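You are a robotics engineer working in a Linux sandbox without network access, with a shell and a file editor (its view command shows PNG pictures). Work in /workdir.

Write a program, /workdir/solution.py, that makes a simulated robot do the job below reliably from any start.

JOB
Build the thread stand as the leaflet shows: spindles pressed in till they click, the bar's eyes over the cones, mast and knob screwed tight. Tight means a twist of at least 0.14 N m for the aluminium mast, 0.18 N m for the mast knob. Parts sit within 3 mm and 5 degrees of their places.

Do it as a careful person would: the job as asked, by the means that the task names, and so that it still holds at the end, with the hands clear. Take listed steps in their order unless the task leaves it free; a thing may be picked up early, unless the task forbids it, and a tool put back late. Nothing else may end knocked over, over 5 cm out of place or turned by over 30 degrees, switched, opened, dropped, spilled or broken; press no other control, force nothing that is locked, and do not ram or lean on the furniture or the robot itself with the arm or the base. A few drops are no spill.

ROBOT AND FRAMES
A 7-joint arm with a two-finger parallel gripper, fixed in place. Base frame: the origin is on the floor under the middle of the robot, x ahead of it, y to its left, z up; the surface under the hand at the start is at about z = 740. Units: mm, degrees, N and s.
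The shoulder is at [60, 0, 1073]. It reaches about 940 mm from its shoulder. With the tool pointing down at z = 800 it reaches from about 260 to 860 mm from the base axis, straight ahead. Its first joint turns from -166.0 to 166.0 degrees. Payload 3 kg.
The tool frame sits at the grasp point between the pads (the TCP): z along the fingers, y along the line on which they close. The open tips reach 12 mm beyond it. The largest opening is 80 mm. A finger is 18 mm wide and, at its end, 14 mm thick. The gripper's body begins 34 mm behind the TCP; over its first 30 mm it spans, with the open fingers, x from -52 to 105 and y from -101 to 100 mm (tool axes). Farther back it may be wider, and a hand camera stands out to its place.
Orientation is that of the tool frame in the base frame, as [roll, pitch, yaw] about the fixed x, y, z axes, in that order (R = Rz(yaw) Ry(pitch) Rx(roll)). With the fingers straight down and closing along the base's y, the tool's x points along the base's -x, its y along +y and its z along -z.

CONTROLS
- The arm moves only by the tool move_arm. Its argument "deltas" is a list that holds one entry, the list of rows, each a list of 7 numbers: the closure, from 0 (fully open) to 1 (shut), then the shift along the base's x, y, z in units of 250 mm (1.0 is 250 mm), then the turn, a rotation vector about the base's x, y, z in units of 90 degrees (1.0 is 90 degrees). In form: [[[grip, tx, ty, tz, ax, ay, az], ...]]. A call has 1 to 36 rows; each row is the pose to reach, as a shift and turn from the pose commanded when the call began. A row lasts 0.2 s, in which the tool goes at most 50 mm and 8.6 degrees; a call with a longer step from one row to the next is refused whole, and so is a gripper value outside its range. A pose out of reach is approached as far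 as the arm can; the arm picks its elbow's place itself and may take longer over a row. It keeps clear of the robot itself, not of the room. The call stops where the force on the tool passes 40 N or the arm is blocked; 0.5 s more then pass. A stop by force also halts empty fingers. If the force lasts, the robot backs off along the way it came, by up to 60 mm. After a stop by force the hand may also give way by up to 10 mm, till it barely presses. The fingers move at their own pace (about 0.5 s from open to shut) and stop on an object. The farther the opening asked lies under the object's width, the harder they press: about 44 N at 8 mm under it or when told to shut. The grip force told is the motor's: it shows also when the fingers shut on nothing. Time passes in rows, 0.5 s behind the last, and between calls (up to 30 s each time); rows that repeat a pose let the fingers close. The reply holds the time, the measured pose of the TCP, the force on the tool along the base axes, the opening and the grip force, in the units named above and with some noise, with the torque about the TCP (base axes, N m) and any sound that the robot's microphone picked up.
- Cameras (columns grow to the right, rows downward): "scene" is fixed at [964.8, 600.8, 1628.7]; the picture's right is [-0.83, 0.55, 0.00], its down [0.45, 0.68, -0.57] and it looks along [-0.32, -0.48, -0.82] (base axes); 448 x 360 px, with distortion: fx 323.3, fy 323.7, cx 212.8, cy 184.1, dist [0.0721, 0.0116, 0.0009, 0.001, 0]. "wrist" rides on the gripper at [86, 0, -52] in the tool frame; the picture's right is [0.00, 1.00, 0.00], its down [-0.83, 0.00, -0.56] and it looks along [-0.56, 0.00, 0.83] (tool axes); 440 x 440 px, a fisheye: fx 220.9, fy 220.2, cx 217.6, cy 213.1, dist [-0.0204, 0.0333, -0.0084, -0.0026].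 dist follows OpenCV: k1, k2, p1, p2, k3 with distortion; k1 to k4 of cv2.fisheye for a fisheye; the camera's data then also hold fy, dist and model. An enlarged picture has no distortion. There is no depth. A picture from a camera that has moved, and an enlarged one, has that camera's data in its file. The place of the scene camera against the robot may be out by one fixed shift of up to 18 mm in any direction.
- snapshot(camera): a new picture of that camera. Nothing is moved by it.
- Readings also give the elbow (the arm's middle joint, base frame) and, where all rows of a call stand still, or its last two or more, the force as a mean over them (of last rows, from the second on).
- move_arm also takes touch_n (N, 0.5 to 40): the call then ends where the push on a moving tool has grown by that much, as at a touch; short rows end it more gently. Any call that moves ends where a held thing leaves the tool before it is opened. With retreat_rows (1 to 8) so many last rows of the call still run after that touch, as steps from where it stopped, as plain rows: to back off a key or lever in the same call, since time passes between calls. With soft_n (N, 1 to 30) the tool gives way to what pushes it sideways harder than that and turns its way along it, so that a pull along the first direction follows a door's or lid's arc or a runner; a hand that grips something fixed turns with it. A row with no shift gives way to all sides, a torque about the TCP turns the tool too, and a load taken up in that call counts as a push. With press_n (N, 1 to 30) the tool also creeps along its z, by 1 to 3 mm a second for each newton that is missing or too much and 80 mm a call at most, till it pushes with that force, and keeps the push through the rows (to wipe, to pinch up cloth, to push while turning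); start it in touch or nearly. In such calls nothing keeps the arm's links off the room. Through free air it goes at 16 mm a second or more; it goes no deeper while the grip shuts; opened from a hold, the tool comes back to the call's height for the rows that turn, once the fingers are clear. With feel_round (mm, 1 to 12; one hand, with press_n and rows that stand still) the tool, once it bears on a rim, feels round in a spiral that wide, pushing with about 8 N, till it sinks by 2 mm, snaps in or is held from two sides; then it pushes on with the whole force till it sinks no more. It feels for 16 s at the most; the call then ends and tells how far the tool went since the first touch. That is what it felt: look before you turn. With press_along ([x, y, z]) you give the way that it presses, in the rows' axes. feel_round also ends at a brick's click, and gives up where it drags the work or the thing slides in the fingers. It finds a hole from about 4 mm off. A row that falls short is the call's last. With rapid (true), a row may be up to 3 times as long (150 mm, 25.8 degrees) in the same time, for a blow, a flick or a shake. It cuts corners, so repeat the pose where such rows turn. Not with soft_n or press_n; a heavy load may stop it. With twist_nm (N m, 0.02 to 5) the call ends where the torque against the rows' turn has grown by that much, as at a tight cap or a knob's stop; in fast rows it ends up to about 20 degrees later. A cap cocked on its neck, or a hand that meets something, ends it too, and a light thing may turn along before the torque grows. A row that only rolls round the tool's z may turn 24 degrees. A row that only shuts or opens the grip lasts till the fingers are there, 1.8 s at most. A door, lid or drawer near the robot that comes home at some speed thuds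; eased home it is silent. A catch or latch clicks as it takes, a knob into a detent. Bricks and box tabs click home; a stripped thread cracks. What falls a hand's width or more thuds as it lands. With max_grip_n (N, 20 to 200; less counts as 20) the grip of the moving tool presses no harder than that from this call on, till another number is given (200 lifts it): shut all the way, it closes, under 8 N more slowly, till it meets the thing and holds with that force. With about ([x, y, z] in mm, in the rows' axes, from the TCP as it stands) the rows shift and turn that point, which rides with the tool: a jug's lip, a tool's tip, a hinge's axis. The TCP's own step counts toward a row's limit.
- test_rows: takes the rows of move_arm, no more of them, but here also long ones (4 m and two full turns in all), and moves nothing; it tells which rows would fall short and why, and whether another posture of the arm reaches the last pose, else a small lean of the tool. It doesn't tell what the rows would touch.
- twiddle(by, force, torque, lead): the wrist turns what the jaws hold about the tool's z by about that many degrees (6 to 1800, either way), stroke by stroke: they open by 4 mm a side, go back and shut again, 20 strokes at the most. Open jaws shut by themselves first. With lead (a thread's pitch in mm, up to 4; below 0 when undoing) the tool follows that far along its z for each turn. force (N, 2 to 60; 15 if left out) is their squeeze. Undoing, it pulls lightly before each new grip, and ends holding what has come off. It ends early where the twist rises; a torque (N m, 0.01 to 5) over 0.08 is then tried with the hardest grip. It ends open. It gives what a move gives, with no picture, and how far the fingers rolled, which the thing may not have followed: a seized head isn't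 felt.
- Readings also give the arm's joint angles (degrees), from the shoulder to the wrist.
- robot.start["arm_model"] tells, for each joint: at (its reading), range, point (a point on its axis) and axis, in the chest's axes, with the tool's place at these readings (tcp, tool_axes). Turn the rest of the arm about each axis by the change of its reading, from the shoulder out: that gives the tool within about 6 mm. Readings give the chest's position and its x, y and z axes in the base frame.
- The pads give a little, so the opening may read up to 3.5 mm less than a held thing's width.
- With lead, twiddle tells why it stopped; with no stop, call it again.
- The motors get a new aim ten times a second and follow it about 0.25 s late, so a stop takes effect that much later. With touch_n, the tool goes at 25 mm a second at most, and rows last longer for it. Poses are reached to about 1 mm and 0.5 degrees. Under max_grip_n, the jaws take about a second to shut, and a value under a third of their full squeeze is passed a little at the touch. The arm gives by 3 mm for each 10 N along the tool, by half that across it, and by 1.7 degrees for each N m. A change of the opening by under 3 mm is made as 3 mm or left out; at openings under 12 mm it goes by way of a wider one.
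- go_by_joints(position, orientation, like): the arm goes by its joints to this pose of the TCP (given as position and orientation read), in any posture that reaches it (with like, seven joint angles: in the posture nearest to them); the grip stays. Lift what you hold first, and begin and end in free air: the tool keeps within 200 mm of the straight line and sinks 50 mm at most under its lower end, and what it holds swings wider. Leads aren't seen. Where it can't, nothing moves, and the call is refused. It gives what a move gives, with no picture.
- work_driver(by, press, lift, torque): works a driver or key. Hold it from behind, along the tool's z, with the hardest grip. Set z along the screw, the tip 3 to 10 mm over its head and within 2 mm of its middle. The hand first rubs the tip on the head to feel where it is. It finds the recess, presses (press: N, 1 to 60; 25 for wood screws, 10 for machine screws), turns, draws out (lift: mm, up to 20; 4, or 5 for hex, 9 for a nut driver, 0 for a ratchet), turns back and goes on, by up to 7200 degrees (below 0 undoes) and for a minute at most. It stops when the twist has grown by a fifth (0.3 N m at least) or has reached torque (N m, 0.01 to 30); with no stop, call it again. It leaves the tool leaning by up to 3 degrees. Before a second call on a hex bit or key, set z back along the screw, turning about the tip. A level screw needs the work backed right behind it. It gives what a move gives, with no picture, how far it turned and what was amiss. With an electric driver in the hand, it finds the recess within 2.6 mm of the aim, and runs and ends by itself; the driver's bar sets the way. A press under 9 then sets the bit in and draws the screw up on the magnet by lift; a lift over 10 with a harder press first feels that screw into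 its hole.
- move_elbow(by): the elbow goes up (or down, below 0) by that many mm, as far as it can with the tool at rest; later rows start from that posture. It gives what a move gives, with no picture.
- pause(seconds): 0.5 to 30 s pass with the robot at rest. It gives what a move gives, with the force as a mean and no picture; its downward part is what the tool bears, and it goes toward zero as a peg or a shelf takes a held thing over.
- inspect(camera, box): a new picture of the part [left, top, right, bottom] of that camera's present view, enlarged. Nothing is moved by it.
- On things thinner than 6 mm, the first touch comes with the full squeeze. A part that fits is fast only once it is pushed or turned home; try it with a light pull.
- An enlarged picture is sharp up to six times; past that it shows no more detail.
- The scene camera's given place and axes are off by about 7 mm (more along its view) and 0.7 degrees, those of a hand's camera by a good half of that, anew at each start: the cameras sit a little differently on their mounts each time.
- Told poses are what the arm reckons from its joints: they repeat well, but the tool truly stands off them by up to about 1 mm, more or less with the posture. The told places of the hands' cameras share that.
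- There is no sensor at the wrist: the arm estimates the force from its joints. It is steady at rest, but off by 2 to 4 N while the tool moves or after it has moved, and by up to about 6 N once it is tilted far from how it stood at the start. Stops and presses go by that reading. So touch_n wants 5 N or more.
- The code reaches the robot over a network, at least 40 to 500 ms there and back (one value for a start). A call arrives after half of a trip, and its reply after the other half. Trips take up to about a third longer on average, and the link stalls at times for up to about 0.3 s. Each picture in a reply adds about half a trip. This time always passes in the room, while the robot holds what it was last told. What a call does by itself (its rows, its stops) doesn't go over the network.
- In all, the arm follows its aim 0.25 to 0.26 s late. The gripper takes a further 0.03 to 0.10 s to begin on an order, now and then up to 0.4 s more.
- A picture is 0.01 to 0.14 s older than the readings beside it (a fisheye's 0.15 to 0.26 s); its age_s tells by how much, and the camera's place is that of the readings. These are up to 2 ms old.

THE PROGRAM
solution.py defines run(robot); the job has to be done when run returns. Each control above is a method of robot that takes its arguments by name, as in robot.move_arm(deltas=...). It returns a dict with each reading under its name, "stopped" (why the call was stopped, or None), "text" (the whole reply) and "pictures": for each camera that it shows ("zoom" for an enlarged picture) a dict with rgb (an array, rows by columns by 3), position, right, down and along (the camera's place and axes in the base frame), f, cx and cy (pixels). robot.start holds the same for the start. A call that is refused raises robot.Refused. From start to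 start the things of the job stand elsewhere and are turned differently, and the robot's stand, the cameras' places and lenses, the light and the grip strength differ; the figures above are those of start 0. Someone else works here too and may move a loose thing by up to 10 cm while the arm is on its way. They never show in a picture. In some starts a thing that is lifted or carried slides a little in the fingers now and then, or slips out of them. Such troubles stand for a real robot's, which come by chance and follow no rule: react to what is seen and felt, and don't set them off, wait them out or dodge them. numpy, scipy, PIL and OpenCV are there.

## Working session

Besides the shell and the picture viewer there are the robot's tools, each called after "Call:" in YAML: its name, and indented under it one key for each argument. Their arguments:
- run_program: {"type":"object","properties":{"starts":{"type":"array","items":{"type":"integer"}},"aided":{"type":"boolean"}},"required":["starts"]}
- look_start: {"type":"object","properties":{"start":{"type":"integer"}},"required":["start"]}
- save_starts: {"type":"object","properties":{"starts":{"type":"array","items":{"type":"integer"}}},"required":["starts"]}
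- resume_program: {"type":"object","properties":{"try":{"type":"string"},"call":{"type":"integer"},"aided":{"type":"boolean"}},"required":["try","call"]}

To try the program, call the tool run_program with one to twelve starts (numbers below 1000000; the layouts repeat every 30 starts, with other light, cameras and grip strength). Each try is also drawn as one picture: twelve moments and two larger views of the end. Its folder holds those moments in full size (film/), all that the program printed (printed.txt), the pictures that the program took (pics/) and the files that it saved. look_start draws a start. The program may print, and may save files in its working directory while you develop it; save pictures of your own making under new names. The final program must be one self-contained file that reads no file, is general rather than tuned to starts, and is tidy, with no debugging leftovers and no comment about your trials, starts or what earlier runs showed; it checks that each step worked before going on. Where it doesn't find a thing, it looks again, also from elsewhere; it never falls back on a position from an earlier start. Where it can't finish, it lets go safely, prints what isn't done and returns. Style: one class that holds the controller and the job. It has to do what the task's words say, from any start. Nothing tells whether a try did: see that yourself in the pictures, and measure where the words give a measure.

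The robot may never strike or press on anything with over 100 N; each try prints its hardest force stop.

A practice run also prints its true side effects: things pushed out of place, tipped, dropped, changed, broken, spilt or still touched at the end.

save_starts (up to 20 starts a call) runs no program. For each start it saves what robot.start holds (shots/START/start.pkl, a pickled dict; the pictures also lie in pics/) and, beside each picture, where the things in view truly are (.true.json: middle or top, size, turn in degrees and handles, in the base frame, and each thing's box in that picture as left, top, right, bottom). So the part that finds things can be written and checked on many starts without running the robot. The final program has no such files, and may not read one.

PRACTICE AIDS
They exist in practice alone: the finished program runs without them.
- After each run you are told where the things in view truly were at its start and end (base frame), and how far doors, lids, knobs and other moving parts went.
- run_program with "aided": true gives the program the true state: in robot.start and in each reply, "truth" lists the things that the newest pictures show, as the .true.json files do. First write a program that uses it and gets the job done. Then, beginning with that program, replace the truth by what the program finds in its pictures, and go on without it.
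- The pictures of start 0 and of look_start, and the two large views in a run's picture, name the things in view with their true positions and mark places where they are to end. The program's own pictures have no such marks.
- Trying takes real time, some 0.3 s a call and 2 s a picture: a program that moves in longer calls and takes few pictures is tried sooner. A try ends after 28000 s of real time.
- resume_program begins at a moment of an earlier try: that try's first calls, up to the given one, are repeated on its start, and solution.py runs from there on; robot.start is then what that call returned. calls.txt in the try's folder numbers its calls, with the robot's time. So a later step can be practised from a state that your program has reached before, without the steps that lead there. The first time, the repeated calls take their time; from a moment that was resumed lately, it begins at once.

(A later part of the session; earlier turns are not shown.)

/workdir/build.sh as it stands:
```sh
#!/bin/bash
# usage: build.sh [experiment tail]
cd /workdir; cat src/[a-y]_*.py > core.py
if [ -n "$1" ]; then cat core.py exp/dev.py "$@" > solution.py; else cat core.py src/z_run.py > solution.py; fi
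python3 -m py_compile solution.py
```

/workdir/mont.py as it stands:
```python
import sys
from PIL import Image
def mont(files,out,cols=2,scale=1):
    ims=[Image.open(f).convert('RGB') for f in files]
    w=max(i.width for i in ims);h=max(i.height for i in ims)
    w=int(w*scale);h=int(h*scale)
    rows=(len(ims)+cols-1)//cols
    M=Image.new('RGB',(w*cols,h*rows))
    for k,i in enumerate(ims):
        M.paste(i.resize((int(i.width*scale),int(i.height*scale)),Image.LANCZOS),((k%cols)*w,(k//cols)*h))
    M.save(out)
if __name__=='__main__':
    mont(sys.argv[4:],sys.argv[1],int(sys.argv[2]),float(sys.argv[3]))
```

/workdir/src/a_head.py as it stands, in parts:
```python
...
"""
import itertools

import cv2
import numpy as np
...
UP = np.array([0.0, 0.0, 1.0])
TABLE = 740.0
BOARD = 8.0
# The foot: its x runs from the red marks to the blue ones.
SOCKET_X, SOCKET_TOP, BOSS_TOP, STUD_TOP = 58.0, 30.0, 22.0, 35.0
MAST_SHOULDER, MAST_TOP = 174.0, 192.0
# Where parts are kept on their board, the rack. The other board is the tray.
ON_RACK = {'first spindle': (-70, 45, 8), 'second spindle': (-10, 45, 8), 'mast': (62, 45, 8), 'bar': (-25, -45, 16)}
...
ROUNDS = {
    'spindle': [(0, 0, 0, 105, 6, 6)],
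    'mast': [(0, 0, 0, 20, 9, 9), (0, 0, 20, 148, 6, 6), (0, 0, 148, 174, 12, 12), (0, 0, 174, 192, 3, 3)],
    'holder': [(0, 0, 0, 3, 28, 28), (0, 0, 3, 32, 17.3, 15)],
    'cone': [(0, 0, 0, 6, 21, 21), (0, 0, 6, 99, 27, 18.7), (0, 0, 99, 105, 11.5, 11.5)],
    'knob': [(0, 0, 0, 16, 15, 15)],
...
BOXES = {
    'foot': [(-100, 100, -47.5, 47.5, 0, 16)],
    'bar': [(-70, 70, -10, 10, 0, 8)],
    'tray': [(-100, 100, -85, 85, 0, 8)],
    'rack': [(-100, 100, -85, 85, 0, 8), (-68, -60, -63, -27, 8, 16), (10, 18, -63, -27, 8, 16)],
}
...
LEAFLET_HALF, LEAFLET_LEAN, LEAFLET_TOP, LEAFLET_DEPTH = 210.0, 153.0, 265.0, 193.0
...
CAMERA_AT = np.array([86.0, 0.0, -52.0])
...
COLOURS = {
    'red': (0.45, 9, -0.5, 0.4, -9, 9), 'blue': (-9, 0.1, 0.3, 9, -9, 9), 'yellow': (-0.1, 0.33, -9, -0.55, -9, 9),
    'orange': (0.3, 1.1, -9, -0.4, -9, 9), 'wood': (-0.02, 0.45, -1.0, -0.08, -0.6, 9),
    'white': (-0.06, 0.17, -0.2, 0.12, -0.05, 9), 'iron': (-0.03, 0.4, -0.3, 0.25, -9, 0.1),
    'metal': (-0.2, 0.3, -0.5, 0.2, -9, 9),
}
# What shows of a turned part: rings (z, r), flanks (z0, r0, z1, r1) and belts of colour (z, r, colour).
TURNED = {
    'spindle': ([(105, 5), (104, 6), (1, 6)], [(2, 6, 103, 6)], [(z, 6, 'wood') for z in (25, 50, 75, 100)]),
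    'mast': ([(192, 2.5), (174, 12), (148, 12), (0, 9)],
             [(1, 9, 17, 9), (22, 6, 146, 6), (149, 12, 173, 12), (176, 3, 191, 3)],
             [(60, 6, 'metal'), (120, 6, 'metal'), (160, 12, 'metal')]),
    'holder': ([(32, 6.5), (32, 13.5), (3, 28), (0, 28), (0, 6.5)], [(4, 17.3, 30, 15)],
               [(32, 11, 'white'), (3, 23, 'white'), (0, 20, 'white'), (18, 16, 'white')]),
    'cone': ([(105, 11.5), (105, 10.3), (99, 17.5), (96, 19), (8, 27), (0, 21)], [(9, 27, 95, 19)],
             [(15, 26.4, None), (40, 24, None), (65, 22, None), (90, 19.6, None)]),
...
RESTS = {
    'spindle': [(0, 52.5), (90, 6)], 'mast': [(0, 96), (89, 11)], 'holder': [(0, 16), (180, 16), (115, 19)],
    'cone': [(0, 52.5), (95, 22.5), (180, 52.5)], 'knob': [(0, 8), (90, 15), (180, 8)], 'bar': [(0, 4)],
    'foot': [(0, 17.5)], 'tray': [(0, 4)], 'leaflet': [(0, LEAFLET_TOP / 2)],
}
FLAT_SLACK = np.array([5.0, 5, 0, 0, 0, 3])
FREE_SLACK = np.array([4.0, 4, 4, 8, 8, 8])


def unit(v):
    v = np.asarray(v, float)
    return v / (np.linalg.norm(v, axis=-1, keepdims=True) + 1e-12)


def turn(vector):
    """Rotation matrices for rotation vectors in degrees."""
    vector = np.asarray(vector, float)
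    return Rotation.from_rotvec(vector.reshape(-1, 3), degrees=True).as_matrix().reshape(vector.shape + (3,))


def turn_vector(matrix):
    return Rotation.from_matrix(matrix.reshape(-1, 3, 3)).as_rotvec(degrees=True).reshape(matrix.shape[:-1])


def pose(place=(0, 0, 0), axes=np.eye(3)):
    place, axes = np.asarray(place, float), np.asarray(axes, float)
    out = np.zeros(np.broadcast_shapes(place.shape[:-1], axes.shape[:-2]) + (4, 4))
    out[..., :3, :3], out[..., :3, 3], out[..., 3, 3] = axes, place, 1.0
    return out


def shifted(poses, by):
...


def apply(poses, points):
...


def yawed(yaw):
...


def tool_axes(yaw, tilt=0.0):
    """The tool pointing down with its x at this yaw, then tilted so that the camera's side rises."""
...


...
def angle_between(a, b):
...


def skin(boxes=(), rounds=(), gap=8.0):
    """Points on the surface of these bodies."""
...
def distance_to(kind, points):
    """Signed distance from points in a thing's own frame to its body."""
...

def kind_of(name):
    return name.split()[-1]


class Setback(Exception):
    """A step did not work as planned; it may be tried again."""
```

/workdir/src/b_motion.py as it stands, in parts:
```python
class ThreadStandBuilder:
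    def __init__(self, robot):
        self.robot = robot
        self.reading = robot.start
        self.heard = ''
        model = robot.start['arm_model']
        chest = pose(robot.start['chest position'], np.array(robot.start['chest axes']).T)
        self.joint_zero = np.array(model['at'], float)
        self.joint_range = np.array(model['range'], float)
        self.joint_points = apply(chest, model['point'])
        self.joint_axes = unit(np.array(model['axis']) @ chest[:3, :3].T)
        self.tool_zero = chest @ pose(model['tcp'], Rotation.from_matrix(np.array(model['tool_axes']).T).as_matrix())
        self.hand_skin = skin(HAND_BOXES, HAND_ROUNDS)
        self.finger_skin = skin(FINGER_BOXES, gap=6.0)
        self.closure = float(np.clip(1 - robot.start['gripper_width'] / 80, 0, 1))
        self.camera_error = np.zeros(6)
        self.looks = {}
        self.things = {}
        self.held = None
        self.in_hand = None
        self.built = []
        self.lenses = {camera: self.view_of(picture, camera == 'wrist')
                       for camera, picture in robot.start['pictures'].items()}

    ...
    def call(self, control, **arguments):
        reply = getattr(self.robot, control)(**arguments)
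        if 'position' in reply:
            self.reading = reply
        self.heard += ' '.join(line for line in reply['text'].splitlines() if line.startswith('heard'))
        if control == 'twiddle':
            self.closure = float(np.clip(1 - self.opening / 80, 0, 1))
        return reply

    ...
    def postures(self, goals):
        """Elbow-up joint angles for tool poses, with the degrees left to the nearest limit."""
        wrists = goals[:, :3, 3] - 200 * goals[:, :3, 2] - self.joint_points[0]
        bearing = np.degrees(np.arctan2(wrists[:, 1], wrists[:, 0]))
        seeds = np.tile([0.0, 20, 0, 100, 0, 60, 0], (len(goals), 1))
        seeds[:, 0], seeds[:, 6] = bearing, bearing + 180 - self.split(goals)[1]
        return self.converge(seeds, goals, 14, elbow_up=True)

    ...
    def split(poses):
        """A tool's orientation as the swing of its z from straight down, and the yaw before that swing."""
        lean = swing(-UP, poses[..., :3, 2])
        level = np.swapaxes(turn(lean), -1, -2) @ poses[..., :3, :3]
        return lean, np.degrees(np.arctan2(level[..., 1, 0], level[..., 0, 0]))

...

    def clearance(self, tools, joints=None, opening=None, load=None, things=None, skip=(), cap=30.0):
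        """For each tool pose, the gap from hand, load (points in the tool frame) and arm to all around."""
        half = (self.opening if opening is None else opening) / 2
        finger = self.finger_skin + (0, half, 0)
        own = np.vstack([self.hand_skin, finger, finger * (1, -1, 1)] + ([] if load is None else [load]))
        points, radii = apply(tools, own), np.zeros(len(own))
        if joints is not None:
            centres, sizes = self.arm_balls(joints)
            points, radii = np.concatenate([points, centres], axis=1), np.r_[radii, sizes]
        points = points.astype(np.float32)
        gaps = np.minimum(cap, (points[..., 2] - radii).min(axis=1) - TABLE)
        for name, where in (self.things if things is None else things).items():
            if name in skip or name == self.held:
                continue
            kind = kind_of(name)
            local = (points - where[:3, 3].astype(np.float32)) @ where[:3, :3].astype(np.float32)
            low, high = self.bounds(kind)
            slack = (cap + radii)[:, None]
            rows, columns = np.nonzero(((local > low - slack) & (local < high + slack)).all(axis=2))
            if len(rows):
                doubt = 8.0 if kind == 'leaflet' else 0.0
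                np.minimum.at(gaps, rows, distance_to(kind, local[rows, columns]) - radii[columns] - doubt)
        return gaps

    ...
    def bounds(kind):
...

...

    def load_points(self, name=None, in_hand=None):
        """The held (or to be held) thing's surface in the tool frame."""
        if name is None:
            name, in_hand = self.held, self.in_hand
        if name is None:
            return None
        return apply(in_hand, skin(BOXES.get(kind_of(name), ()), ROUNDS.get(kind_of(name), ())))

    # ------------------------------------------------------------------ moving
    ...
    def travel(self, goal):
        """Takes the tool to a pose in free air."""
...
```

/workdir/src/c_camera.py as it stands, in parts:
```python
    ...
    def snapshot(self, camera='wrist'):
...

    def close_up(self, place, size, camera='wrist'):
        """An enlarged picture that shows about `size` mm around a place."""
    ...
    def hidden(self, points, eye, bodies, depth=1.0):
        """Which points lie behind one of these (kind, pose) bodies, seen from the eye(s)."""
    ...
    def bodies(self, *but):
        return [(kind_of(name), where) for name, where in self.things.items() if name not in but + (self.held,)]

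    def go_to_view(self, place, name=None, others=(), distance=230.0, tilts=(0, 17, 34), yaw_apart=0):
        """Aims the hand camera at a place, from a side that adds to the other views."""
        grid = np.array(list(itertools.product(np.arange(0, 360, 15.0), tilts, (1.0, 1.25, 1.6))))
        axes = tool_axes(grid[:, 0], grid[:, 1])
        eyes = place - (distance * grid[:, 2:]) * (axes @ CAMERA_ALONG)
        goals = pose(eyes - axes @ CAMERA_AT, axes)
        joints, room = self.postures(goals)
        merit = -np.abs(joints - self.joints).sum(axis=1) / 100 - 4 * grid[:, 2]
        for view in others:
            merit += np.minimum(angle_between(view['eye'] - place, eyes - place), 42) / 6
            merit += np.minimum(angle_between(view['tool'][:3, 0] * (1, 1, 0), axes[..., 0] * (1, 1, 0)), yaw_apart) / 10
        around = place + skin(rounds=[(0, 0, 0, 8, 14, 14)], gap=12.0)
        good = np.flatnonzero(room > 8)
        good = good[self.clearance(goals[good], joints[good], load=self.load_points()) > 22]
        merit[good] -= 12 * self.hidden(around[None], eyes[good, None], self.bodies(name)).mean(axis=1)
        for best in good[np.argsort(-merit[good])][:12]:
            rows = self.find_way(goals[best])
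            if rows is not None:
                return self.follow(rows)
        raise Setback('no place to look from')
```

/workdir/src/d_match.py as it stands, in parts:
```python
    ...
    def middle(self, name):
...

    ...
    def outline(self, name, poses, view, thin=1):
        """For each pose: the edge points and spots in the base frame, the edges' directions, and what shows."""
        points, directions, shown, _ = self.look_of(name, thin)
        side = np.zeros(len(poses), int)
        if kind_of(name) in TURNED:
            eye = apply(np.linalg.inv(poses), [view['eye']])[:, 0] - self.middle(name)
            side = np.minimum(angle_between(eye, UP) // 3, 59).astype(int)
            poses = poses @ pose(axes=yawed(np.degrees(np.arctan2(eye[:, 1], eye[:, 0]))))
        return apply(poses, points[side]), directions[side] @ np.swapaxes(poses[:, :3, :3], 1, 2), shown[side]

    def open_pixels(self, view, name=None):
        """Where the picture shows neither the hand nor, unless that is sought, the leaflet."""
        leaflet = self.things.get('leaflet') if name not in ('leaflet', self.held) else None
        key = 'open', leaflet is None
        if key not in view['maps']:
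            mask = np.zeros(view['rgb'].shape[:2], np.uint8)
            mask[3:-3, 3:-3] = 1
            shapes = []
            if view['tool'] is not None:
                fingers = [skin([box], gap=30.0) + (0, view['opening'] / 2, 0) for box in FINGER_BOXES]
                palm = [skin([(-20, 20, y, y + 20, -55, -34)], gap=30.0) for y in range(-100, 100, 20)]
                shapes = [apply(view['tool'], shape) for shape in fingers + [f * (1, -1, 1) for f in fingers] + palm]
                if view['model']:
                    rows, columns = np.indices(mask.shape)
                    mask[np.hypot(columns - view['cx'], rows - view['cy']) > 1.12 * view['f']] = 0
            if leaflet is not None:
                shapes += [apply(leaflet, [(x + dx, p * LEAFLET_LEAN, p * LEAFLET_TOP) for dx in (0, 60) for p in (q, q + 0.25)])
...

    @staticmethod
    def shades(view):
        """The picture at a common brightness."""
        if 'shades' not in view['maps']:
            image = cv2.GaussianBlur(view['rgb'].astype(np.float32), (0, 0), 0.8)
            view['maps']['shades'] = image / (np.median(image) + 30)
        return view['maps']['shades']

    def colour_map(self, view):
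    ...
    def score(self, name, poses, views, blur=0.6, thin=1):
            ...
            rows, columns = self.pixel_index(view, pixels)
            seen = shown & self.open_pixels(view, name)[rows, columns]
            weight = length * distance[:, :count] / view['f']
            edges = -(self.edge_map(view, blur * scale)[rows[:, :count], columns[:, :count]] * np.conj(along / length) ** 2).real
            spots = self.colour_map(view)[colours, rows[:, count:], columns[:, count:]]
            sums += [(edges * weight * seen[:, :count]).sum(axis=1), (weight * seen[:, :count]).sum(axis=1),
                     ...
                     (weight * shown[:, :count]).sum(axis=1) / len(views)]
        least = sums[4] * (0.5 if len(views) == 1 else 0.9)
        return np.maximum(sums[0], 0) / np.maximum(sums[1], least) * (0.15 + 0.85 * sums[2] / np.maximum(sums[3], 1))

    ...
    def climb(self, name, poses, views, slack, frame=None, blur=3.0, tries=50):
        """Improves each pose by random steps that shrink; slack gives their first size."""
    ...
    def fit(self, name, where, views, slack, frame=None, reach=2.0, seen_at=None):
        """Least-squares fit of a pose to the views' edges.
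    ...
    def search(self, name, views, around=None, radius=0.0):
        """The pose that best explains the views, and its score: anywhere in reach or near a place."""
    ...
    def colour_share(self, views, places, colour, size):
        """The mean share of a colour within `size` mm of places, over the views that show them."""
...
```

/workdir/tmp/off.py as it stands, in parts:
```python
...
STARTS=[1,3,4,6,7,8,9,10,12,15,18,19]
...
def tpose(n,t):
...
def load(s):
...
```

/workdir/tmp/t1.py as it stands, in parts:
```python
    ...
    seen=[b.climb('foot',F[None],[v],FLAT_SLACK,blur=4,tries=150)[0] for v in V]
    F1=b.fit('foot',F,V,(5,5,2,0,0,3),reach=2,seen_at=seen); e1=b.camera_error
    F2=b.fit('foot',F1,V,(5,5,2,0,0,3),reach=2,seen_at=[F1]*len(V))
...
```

```bash
cd /workdir; python3 - <<'E'
s=open('src/a_head.py').read()
s=s.replace("[(32, 6.5), (32, 13.5), (3, 28), (0, 28), (0, 6.5)]","[(31.1, 6.5), (32, 13.5), (3, 28), (0.5, 28), (0, 6.5)]")
s=s.replace("[(105, 11.5), (105, 10.3), (99, 17.5), (96, 19), (8, 27), (0, 21)], [(9, 27, 95, 19)]","[(105, 11.5), (105, 10), (98.5, 17.5), (96, 18.7), (7.7, 26.9), (0, 20.8)],\n             [(9, 26.9, 95, 18.8), (100, 11.8, 105, 11.5)]")
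s=s.replace("[(192, 2.5), (174, 12), (148, 12), (0, 9)]","[(192, 2), (174, 12), (149.5, 12), (0, 9)]")
open('src/a_head.py','w').write(s)
E
./build.sh exp/e4.py; cd tmp; sed -i 's/(5,5,2,0,0,3)/FLAT_SLACK/g' t1.py; python3 t1.py;  python3 t4.py "red cone" 6 > o1 & python3 t4.py mast 6 > o2; wait; head -12 o1 o2; python3 ../mont.py a.png 1 1 a_cone.png a_mast.png
```

```text
1 5 d [ 0.48 -0.45  0.  ] -0.14 err [ 4.38 -1.53 -1.15  0.04  0.23 -0.6 ] 0.03 score [0.63] [0.21 0.18 0.18 0.09 0.06] 1.2
3 5 d [ 0.54 -0.98  0.  ] -0.3 err [ 0.45 -3.   -1.09 -0.06 -0.09 -0.57] 0.03 score [0.72] [0.11 0.07 0.07 0.19 0.06] 1.1
4 5 d [-0.49  0.38  0.  ] -0.14 err [-3.53  0.86 -5.64  0.5   0.47  0.1 ] 0.42 score [0.6] [0.86 0.33 0.5  0.55 0.55] 1.1
6 5 d [ 1.03 -0.26  0.  ] -0.65 err [ 3.38  4.77 -6.07  0.07 -0.04  0.2 ] 0.09 score [0.6] [0.07 0.81 0.19 0.53 0.54] 1.1
7 5 d [ 0.22 -0.03  0.  ] 0.01 err [-5.8   0.8   2.58 -0.15  0.04 -0.17] 0.02 score [0.61] [0.15 0.05 0.09 0.07 0.18] 1.1
8 5 d [-0.18  0.23  0.  ] -0.24 err [-0.84  5.3   0.35 -0.04  0.51 -0.09] 0.05 score [0.59] [0.15 0.56 0.16 0.3  0.05] 1.1
9 5 d [-0.47 -0.21  0.  ] -0.31 err [-0.71  0.17 -4.52  0.16  0.47 -0.01] 0.01 score [0.66] [0.05 0.14 0.12 0.14 0.18] 1.0
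10 5 d [-0.79  0.34  0.  ] 0.01 err [ 2.    4.19 -3.54 -0.12 -0.01 -0.15] 0.01 score [0.67] [0.08 0.13 0.24 0.8  0.25] 1.0
12 5 d [-0.22 -0.39  0.  ] -0.32 err [ 4.07 -0.69 -0.35 -0.03 -0.18 -0.27] 0.06 score [0.71] [0.07 0.73 0.19 0.44 0.22] 1.1
15 5 d [-0.74 -0.79  0.  ] 0.07 err [ 0.6  -0.59 -1.38 -0.24 -0.17 -0.5 ] 0.0 score [0.68] [0.22 0.25 0.03 0.25 0.2 ] 1.0
18 5 d [-0.52 -0.02  0.  ] 0.3 err [-0.73 -1.09  5.44 -0.32  0.23 -0.53] 0.04 score [0.63] [0.04 0.39 0.09 0.34 0.21] 1.1
19 5 d [ 0.03 -1.    0.  ] -0.47 err [ 1.91  0.61 -1.78 -0.54 -0.09  0.28] 0.07 score [0.63] [0.13 0.07 0.07 0.13 0.19] 1.0
==> o1 <==
1 d [-0.31  0.23 -0.8 ] tilt 95.0 95 score [0.57 0.72] z0 765.74
3 d [ 0.15 -0.82 -0.03] tilt 0.1 0 score [0.7  0.63] z0 739.47
4 d [ 0.49  0.28 -1.28] tilt 0.8 0 score [0.52 0.63] z0 738.23
6 d [ 0.23  0.24 -1.01] tilt 0.5 0 score [0.45 0.66] z0 738.49
7 d [ 0.11 -0.86  0.09] tilt 0.2 0 score [0.56 0.61] z0 739.59
8 d [ 0.42  0.06 -0.2 ] tilt 0.2 0 score [0.49 0.56] z0 747.30
9 d [-0.62 -0.16 -1.27] tilt 95.6 95 score [0.62 0.67] z0 765.86
10 d [-0.4  -0.27 -0.34] tilt 0.2 0 score [0.53 0.58] z0 747.16
12 d [-0.42 -0.05 -0.6 ] tilt 0.3 0 score [0.66 0.63] z0 746.90
15 d [-0.34 -0.34 -0.16] tilt 89.2 90 score [0.59 0.6 ] z0 772.12
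18 d [-0.25 -0.2  -0.66] tilt 0.1 0 score [0.63 0.6 ] z0 738.84
19 d [ 0.04 -0.3  -0.19] tilt 94.8 95 score [0.67 0.62] z0 766.20

==> o2 <==
1 d [ 0.41 -0.03 -0.12] tilt 0.2 0 score [0.37 0.41] z0 747.88
3 d [-0.49 -0.59 -0.33] tilt 0.1 0 score [0.4  0.45] z0 747.67
4 d [-0.58  1.06 -0.37] tilt 0.4 0 score [0.39 0.45] z0 747.63
6 d [-0.08  0.23 -0.64] tilt 0.1 0 score [0.36 0.4 ] z0 747.36
7 d [-0.17 -0.07 -0.77] tilt 0.1 0 score [0.38 0.37] z0 747.23
8 d [-0.9  -0.11 -0.32] tilt 0.1 0 score [0.38 0.37] z0 747.68
9 d [-0.66  0.13 -0.79] tilt 0.1 0 score [0.38 0.41] z0 747.21
10 d [-0.13  0.2  -0.4 ] tilt 0.0 0 score [0.39 0.42] z0 747.60
12 d [-0.65 -0.66 -0.35] tilt 0.2 0 score [0.41 0.42] z0 747.65
15 d [-0.46  0.03 -0.02] tilt 0.1 0 score [0.39 0.46] z0 747.98
18 d [-0.5  -0.15 -0.24] tilt 0.0 0 score [0.42 0.39] z0 747.76
19 d [ 0.16 -0.4  -0.34] tilt 0.1 0 score [0.35 0.44] z0 747.66
```

View /workdir/tmp/a_cone.png

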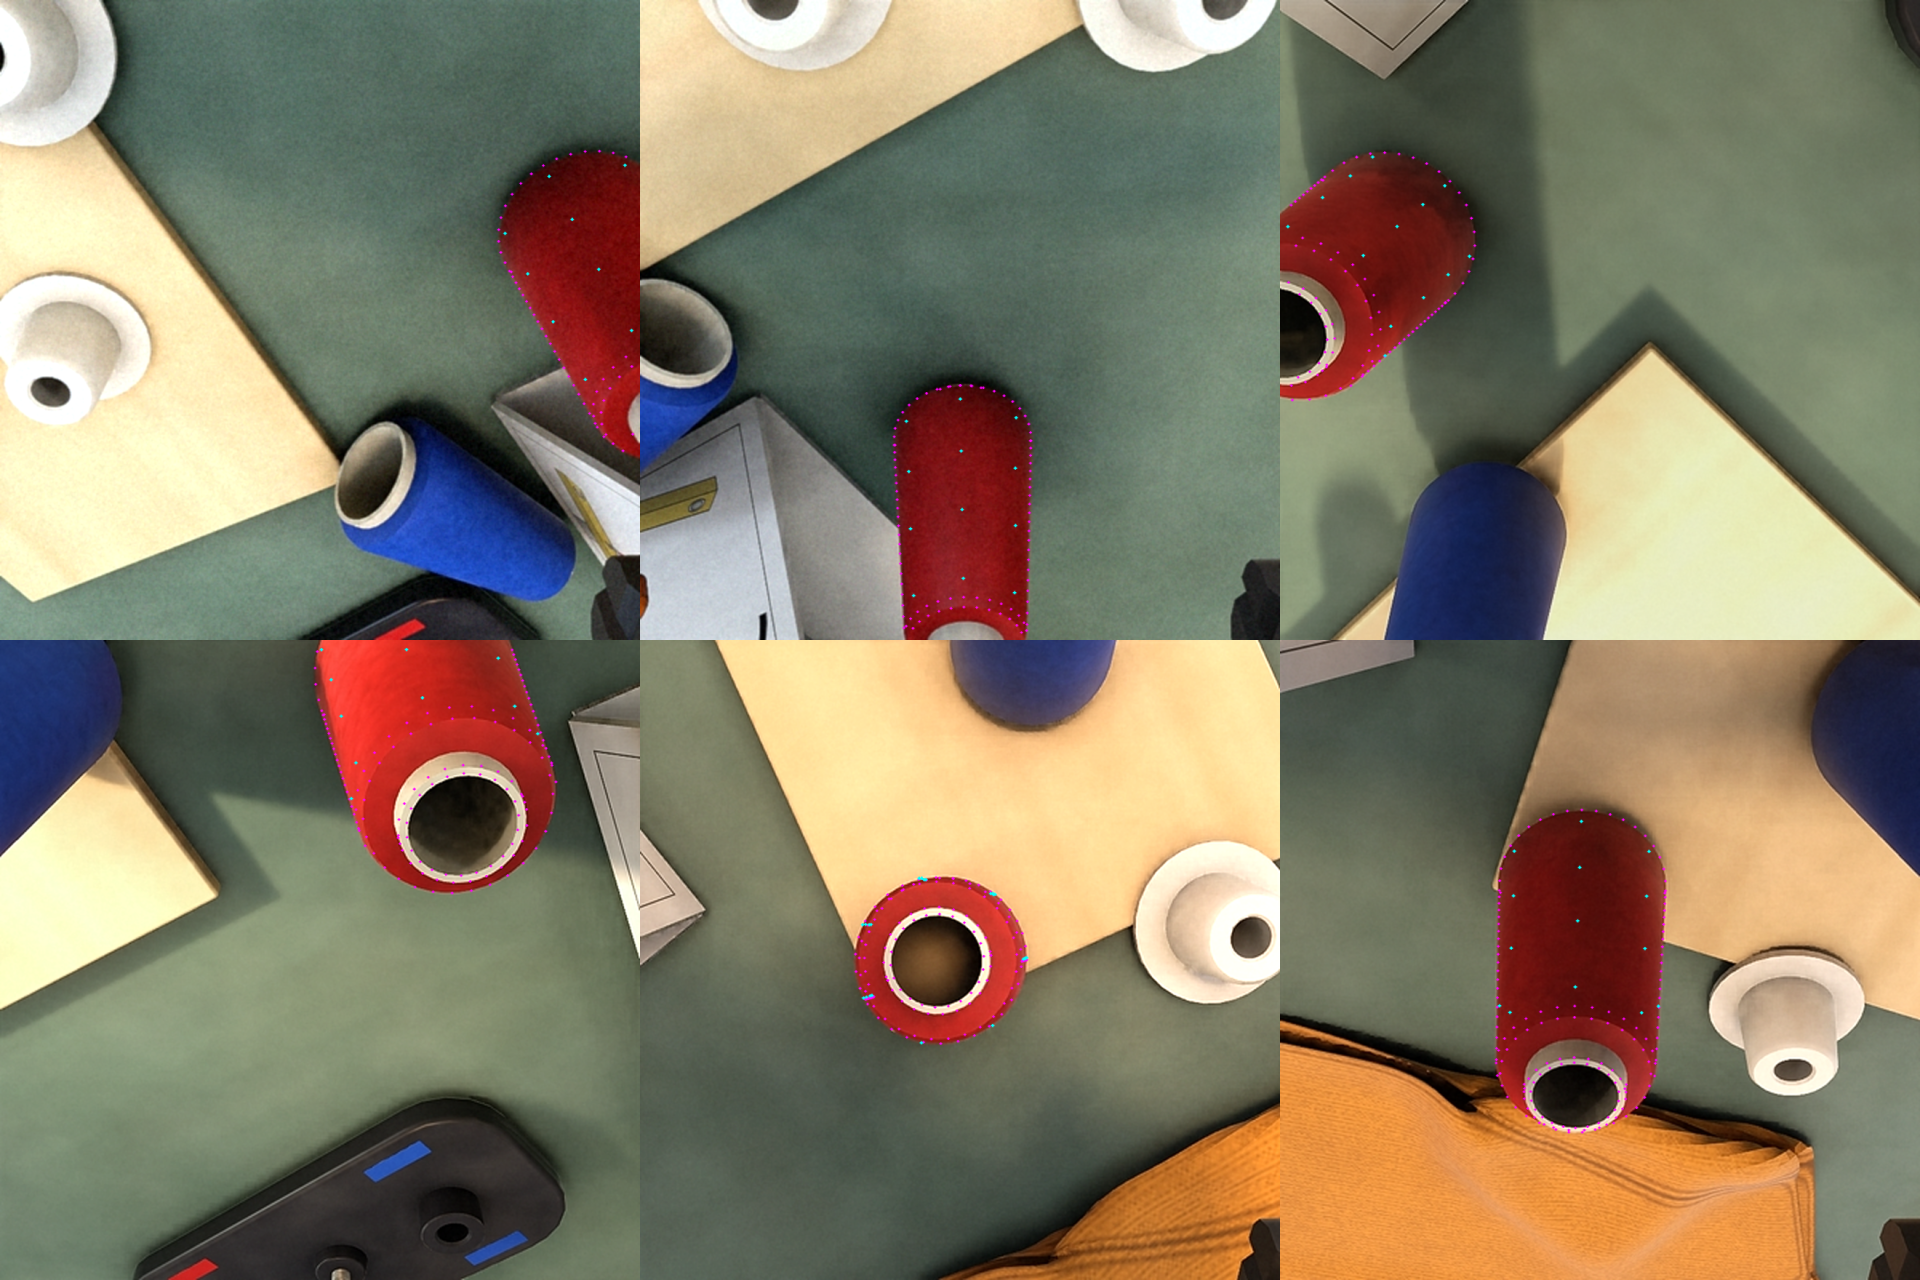

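```bash
cd /workdir
python3 - <<'E'
s=open('src/a_head.py').read()
s=s.replace('''FLAT_SLACK = ''','''FOUND = 0.27
FLAT_SLACK = ''')
s=s.replace("""    'metal': (-0.2, 0.3, -0.5, 0.2, -9, 9),
""","""    'metal': (-0.2, 0.3, -0.5, 0.2, -9, 9), 'mat': (-0.4, -0.02, -0.35, 0.1, -9, 9),
""")
s=s.replace('''FREE_SLACK = np.array([4.0, 4, 4, 8, 8, 8])
''','''FREE_SLACK = np.array([4.0, 4, 4, 8, 8, 8])
HELD_SLACK = np.array([4.0, 0.5, 6, 1, 8, 0.5])

# The steps in the leaflet's order, each with the place of its part on the foot.
SEATS = {
    'first spindle': (-SOCKET_X, 0, 16), 'second spindle': (SOCKET_X, 0, 16), 'mast': (0, 0, 22),
    'first holder': (-SOCKET_X, 0, 30), 'second holder': (SOCKET_X, 0, 30),
    'red cone': (-SOCKET_X, 0, 33), 'blue cone': (SOCKET_X, 0, 33), 'bar': (0, 0, 197), 'knob': (0, 0, 205),
}
# How a part is handled: its width in the fingers, the opening to come with, the heights to take it at,
# how far over its seat it enters, how far down the hand takes it, and the play of the fit.
Handling = namedtuple('Handling', 'width opening heights entry low play')
HANDLING = {
    'spindle': Handling(12, 26, (85, 78), 14, 1.3, 1.8),
    'mast': Handling(24, 38, (168,), 13, 5, 1.4),
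    'holder': Handling(31, 47, (28, 32, 22), 91, 36, 1.8),
    'cone': Handling(40, 56, (86, 77, 94, 60), 88, 0, 3.5),
    'bar': Handling(20, 34, (13.5, 15.5), 17, 0, 1.1),
    'knob': Handling(29, 42, (15, 17.5, 10), 9, 6.5, 1.1),
}
GRIP_TILTS = (0, 12, 24, 36, 48, 60, 75, 90, 115, 135, 155)
# The twist that a thread is tightened to (N m), and its pitch.
THREADS = {'mast': (0.3, 1.25), 'knob': (0.25, 1.0)}
HOVER = 25.0
''')
s=s.replace("import itertools\n","import itertools\nfrom collections import namedtuple\n")
s=s.replace("SOCKET_X, SOCKET_TOP, BOSS_TOP, STUD_TOP = 58.0, 30.0, 22.0, 35.0\nMAST_SHOULDER, MAST_TOP = 174.0, 192.0\n","SOCKET_X, SOCKET_TOP = 58.0, 30.0\n")
s=s.replace('''def kind_of(name):''','''def bearing_of(vector):
    return np.degrees(np.arctan2(vector[..., 1], vector[..., 0]))


def kind_of(name):''')
open('src/a_head.py','w').write(s)

s=open('src/b_motion.py').read()
s=s.replace("        self.looks = {}\n","        self.floor = TABLE + LEAFLET_TOP\n        self.overviews = []\n        self.looks = {}\n")
s=s.replace(".min(axis=1) - TABLE)",".min(axis=1) - self.floor)")
s=s.replace("bearing = np.degrees(np.arctan2(wrists[:, 1], wrists[:, 0]))","bearing = bearing_of(wrists)")
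s=s.replace("return lean, np.degrees(np.arctan2(level[..., 1, 0], level[..., 0, 0]))","return lean, bearing_of(level[..., 0])")
s=s.replace("things=None, skip=(), cap=30.0","things=None, cap=30.0").replace("if name in skip or name == self.held:","if name == self.held:")
s=s.replace('''    def load_points(self, name=None, in_hand=None):
        """The held (or to be held) thing's surface in the tool frame."""
        if name is None:
            name, in_hand = self.held, self.in_hand
        if name is None:
            return None
        return apply(in_hand, skin(BOXES.get(kind_of(name), ()), ROUNDS.get(kind_of(name), ())))
''','''    @staticmethod
    def skin_of(name):
        return skin(BOXES.get(kind_of(name), ()), ROUNDS.get(kind_of(name), ()))

    def load_points(self):
        """The held thing's surface in the tool frame."""
        return apply(self.in_hand, self.skin_of(self.held)) if self.held else None
''')
s=s.replace('''        if control == 'twiddle':
''','''        if self.held:
            self.things[self.held] = self.tool @ self.in_hand
        if control == 'twiddle':
''')
open('src/b_motion.py','w').write(s)

s=open('src/c_camera.py').read()
s=s.replace("if name not in but + (self.held,)]","if name not in but]").replace("self.bodies(name)).mean","self.bodies(name, self.held)).mean")
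open('src/c_camera.py','w').write(s)

s=open('src/d_match.py').read()
s=s.replace("key = 'open', leaflet is None","key = 'open', leaflet is not None and leaflet.tobytes()")
s=s.replace("np.degrees(np.arctan2(eye[:, 1], eye[:, 0]))","bearing_of(eye)")
s=s.replace('''            seen = shown & self.open_pixels(view, name)[rows, columns]
''','''            seen = shown & self.open_pixels(view, name)[rows, columns]
            if len(poses) == 1:
                seen &= ~self.hidden(points, view['eye'], self.bodies(name, 'leaflet'))
''')
s=s.replace("least = sums[4] * (0.5 if len(views) == 1 else 0.9)","least = sums[4] * (0.3 if len(views) == 1 else 0.9)")
open('src/d_match.py','w').write(s)
E
cat > src/e_find.py <<'E'

    # ------------------------------------------------------------------ finding things

    def centre(self, name):
        return apply(self.things[name], [self.middle(name)])[0]

    def picture_of(self, name):
        return self.close_up(self.centre(name), 1.15 * np.ptp(self.bounds(kind_of(name)), axis=0).max() + 35)

    def overview(self, bearing, radius=640.0):
        """A wide picture, looking straight down."""
        axes = tool_axes(bearing, 34.0)
        self.travel(pose(yawed(bearing) @ (radius, 0, TABLE + 450) - axes @ CAMERA_AT, axes))
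        return self.close_up(yawed(bearing) @ (radius + 60, 0, TABLE), 640)

    def find(self, name, views):
        """Looks for a thing in these views: first at its last place, then everywhere."""
        if name in self.things:
            slack = FREE_SLACK if name in SEATS else FLAT_SLACK
            where = self.climb(name, self.things[name][None], views, slack)[0]
            if self.score(name, where[None], views, 2.0)[0] > FOUND + 0.1:
                self.things[name] = where
                return True
        where, score = self.search(name, views)
        if score > FOUND:
            self.things[name] = where
        return score > FOUND

    def find_work(self):
        """Finds the leaflet and the foot, beginning where the scene camera is aimed."""
        scene = self.lenses['scene']
        aim = scene['eye'] + scene['axes'][2] * (TABLE - scene['eye'][2]) / scene['axes'][2, 2]
        for aside in (0, 30, -30, 60, -60):
            views = [self.overview(bearing_of(aim) + aside), self.snapshot()]
            self.find('leaflet', views)
            if self.find('foot', views):
                self.things.pop('leaflet', None)
                return views[1]
        raise Setback('the foot is not found')

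    def find_boards(self, views):
        """Finds the two boards. The rack is the one, and lies the way round, that shows its parts."""
        boards = [self.things.pop(name) for name in [n for n in ('tray', 'other tray') if self.find(n, views)]]
        ways = [(i, board @ pose(axes=yawed(flip))) for i, board in enumerate(boards) for flip in (0.0, 180.0)]
        scores = [sum(self.score(name, (rack @ pose(place))[None], views, 4.0)[0] for name, place in ON_RACK.items())
                  for _, rack in ways]
        if max(scores, default=0) > FOUND:
            index, self.things['rack'] = ways[np.argmax(scores)]
            self.things.update({name: self.things['rack'] @ pose(place) for name, place in ON_RACK.items()})
            del boards[index]
        self.things.update(zip(('tray', 'other tray'), boards))

    def survey(self):
        """Looks down on the work from several sides and finds all that is not yet built."""
        views = [] if 'foot' in self.things else [self.find_work()]
        bearing = bearing_of(self.centre('foot'))
        for stations in (((23, 640), (0, 640), (-23, 640)), ((-40, 560), (-12, 740), (12, 740), (40, 560))):
            views += [self.overview(bearing + aside, radius) for aside, radius in stations]
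            found = [self.find('leaflet', views)]
            self.overviews = [view for view in views if not view['model']]
            if 'rack' not in self.things:
                self.find_boards(self.overviews)
            found += [self.find(name, self.overviews) for name in ('foot', *SEATS) if name not in (*self.built, self.held)
                      and not (kind_of(name) in ('spindle', 'mast') and name in self.things)]
            if all(found):
                break
        if 'leaflet' not in self.things or 'mast' not in self.things and not self.calibrated:
            raise Setback('the tall things are not found')
        self.floor = TABLE
        self.move_built()

    def calibrate(self):
        """Looks at the foot from all round, which gives both its place and how the hand camera is mounted."""
        views, seen_at = [], []
        for _ in range(8):
            self.go_to_view(self.centre('foot'), 'foot', views, tilts=(-15, 0, 34), yaw_apart=80)
            view = self.close_up(self.centre('foot'), 210)
            where = self.climb('foot', self.things['foot'][None], [view], 1.5 * FLAT_SLACK, blur=5.0, tries=200)[0]
            where = self.fit('foot', where, [view], FLAT_SLACK)
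            if self.score('foot', where[None], [view])[0] < FOUND:
                break
            views.append(view)
            seen_at.append(where)
            if len(views) == 5:
                where = self.fit('foot', where, views, FLAT_SLACK, seen_at=seen_at)
                if min(self.score('foot', where[None], [view])[0] for view in views) < FOUND:
                    break
                self.things['foot'], self.calibrated = where, True
                for name in self.things.keys() - {'foot', *ON_RACK}:
                    slack = FREE_SLACK if name in SEATS else FLAT_SLACK
                    self.things[name] = self.climb(name, self.things[name][None], self.overviews, slack)[0]
                return
        self.camera_error = np.zeros(6)
        raise Setback('the foot does not show where it was')

    def move_built(self):
        self.things.update({name: self.seat(name) for name in self.built})

    def refine(self, name, views):
        """Fits a thing's pose to close views. Tells whether each of them shows it there."""
        starts, slack = self.things[name][None], FREE_SLACK if name in SEATS else FLAT_SLACK
        if name == 'knob':
            starts = np.array([starts[0], starts[0] @ pose(2 * self.middle(name), np.diag([1.0, -1, -1]))])
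        starts = self.climb(name, np.repeat(starts, 3, axis=0), views, slack, blur=2.5)
        where = self.fit(name, starts[0], views, slack)
        if min(self.score(name, where[None], [view])[0] for view in views) < FOUND:
            return False
        self.things[name] = where
        self.move_built()
        return True

    def measure(self, name):
        """Looks at a thing from two sides. Gives the views, or None if it is not at its last place."""
        views = []
        for _ in range(2):
            self.go_to_view(self.centre(name), name, views, 215 + self.middle(name)[2] * 0.8)
            views.append(self.picture_of(name))
            if not self.refine(name, views):
                return None
        return views

    def locate(self, name):
        """Measures a thing, and searches for it if it has been moved."""
        for _ in range(3):
            views = self.measure(name) if name in self.things else None
            if views:
                return views
            if name != 'foot':
                self.things.pop(name, None)
            self.survey()
        raise Setback(f'the {name} is not found')
E
cat > src/f_plan.py <<'E'

    # ------------------------------------------------------------------ choosing grips

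    def seat(self, name):
        return self.things['foot'] @ pose(SEATS[name])

    def world_at(self, name):
        """The things as they will stand when a part's turn has come."""
        earlier = itertools.takewhile(lambda other: other != name, SEATS)
        return {**self.things, **{other: self.seat(other) for other in earlier}}

    def best_tool(self, name, where, in_hand, rise, things):
        """The best tool pose for holding a part at a pose, to be reached straight down from `rise` mm higher.

        Gives its merit and the pose, or None.
        """
        yaws = np.arange(0, 360, 5.0 if kind_of(name) in TURNED else 180.0)
        tools = where @ pose(axes=yawed(yaws)) @ np.linalg.inv(in_hand)
        tools = tools[tools[:, 2, 2] < 0.05]
        opening, merit = HANDLING[kind_of(name)].opening, np.zeros(len(tools))
        things = {**things, name: where}
        for height in (0, 6, *np.linspace(0, rise, 2 + int(rise / 30))[1:]):
            if not len(tools):
                return None
            raised = shifted(tools, UP * height)
            joints, room = self.postures(raised) if height in (0, rise) else (None, np.full(len(tools), 20))
            gap = self.clearance(raised, joints, opening, things=things, cap=10.0)
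            merit = merit + (gap + np.minimum(room, 20) / 4) * (1 if height in (0, 6) else 1 / (1 + int(rise / 30)))
            if height == 0:
                merit -= np.abs(joints[:, 6] - self.joints[6]) / 120
            good = (gap > (1.5 if height == 0 else 3.0)) & (room > 5)
            tools, merit = tools[good], merit[good]
        return (merit.max(), tools[merit.argmax()]) if len(tools) else None

    def grips(self, name, where, things):
        """The ways to pick a part up, the straight ones first, as (merit, tool pose, the part in the hand)."""
        handling = HANDLING[kind_of(name)]
        for tilt, (rank, height), side in itertools.product(GRIP_TILTS, enumerate(handling.heights), (1.0, -1.0)):
            if (tilt or side > 0) and abs(tilt - angle_between(where[:3, 2], UP)) < 70:
                in_hand = np.linalg.inv(pose((0, 0, height), tool_axes(0.0, side * tilt)))
                best = self.best_tool(name, where, in_hand, 2 * HOVER, things)
                if best:
                    yield best[0] - 3 * rank - tilt / 6 - 6 * (tilt > 0), best[1], in_hand

    def seat_tool(self, name, in_hand, things):
        """The best tool pose for taking a part down to its seat, with its merit."""
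        handling = HANDLING[kind_of(name)]
        rise = handling.entry - handling.low + HOVER
        return self.best_tool(name, shifted(self.seat(name), UP * handling.low), in_hand, rise, things)

    def direct_grip(self, name, where, things):
        """The best grip that serves both to pick a part up and to seat it, or None."""
        options = []
        for merit, tool, in_hand in self.grips(name, where, things):
            at_seat = self.seat_tool(name, in_hand, things)
            if at_seat:
                options.append((merit + at_seat[0], tool, in_hand))
                if len(options) >= 8 or options[-1][0] > 72:
                    break
        return max(options, key=lambda option: option[0], default=None)

    def free_poses(self, name):
        """Poses at which a part could be put down, clear of all else: upright and near ones first."""
        kind, things = kind_of(name), self.world_at(name)
        grid = np.array(list(itertools.product(np.arange(-800, 800, 25.0), repeat=2)))
        places = np.c_[grid, np.full(len(grid), TABLE)][np.abs(np.hypot(*grid.T) - 630) < 150]
        places = places[self.colour_share(self.overviews, places, list(COLOURS).index('mat'), 35.0) > 0.8]
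        if 'tray' in things:
            places = np.vstack([places, apply(things['tray'], [(x, y, BOARD) for x in (-50, 0, 50) for y in (-35, 0, 35)])])
        room = np.full(len(places), 130.0)
        for other, where in (*things.items(), *self.things.items()):
            if other not in (name, 'tray'):
                room = np.minimum(room, distance_to(kind_of(other), apply(np.linalg.inv(where), places + 10 * UP)))
        merit = room - 0.15 * np.linalg.norm(places - self.centre(name), axis=1)
        chosen = []
        for i in np.argsort(-merit):
            if len(chosen) < 8 and room[i] > 65 and all(np.linalg.norm(places[i] - other) > 60 for other in chosen):
                chosen.append(places[i])
        for tilt, height in RESTS[kind][kind in ('spindle', 'mast'):2]:
            for place in chosen:
                for yaw in (0,) if kind in TURNED and tilt == 0 else (180, 135, 225, 90, 270):
                    axes = yawed(bearing_of(place) + yaw) @ turn([0.0, tilt, 0])
                    yield pose(place + height * UP - axes @ self.middle(name), axes)

    def parking(self, name, in_hands):
        """A pose to put a part down at from where it can be seated, and which of these grips gets it there."""
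        for where in self.free_poses(name):
            for index, in_hand in enumerate(in_hands):
                best = self.best_tool(name, where, in_hand, 2 * HOVER, self.things)
                if best:
                    held, self.held = self.held, None
                    good = self.direct_grip(name, where, self.world_at(name))
                    self.held = held
                    if good:
                        return index, best[1]
                    break
        return None
E
sed -i 's/        self.overviews = \[\]/        self.overviews = []\n        self.calibrated = False/' src/b_motion.py
./build.sh exp/e4.py
cat > tmp/t5.py <<'E'
from off import *
import json
for s in STARTS:
    b,D=load(s); V=D['survey'][1::2]; T=D['T']; b.things['leaflet']=tpose('leaflet',T['leaflet'])
    for n in ('red cone','blue cone'):
        if T[n]['tilt']>45: P,_=b.search(n,V,np.array(T[n]['centre']),15); print(s,n,T[n]['yaw'],bearing_of(P[:3,2]).round())
    for n in ('first holder','second holder','knob'):
        if T[n]['tilt']>5: 
            P,_=b.search(n,V,np.array(T[n]['centre']),15); print(s,n,T[n]['yaw'],T[n]['tilt'],bearing_of(P[:3,2]).round(),angle_between(P[:3,2],UP).round())
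E
cd tmp; python3 t5.py; ls ../shots/2 ../shots/2/pics
```

```text
1 red cone 110.0 -143.0
1 first holder -57.0 14 -45.0 17.0
3 second holder 16.0 13 -167.0 12.0
4 blue cone 26.0 168.0
6 blue cone -94.0 157.0
6 first holder 168.0 14 -81.0 11.0
7 knob 89.0 22 179.0 6.0
8 first holder -114.0 12 -96.0 10.0
9 red cone -83.0 -176.0
10 blue cone -123.0 129.0
10 second holder 108.0 10 87.0 8.0
12 knob 23.0 32 -46.0 8.0
15 red cone 49.0 -44.0
18 knob -38.0 17 -15.0 14.0
19 red cone -35.0 -126.0
19 blue cone 105.0 -166.0
19 second holder 157.0 16 142.0 17.0
../shots/2:
pics
start.pkl

../shots/2/pics:
000_scene.json
000_scene.png
000_scene.true.json
000_wrist.json
000_wrist.png
000_wrist.true.json
```

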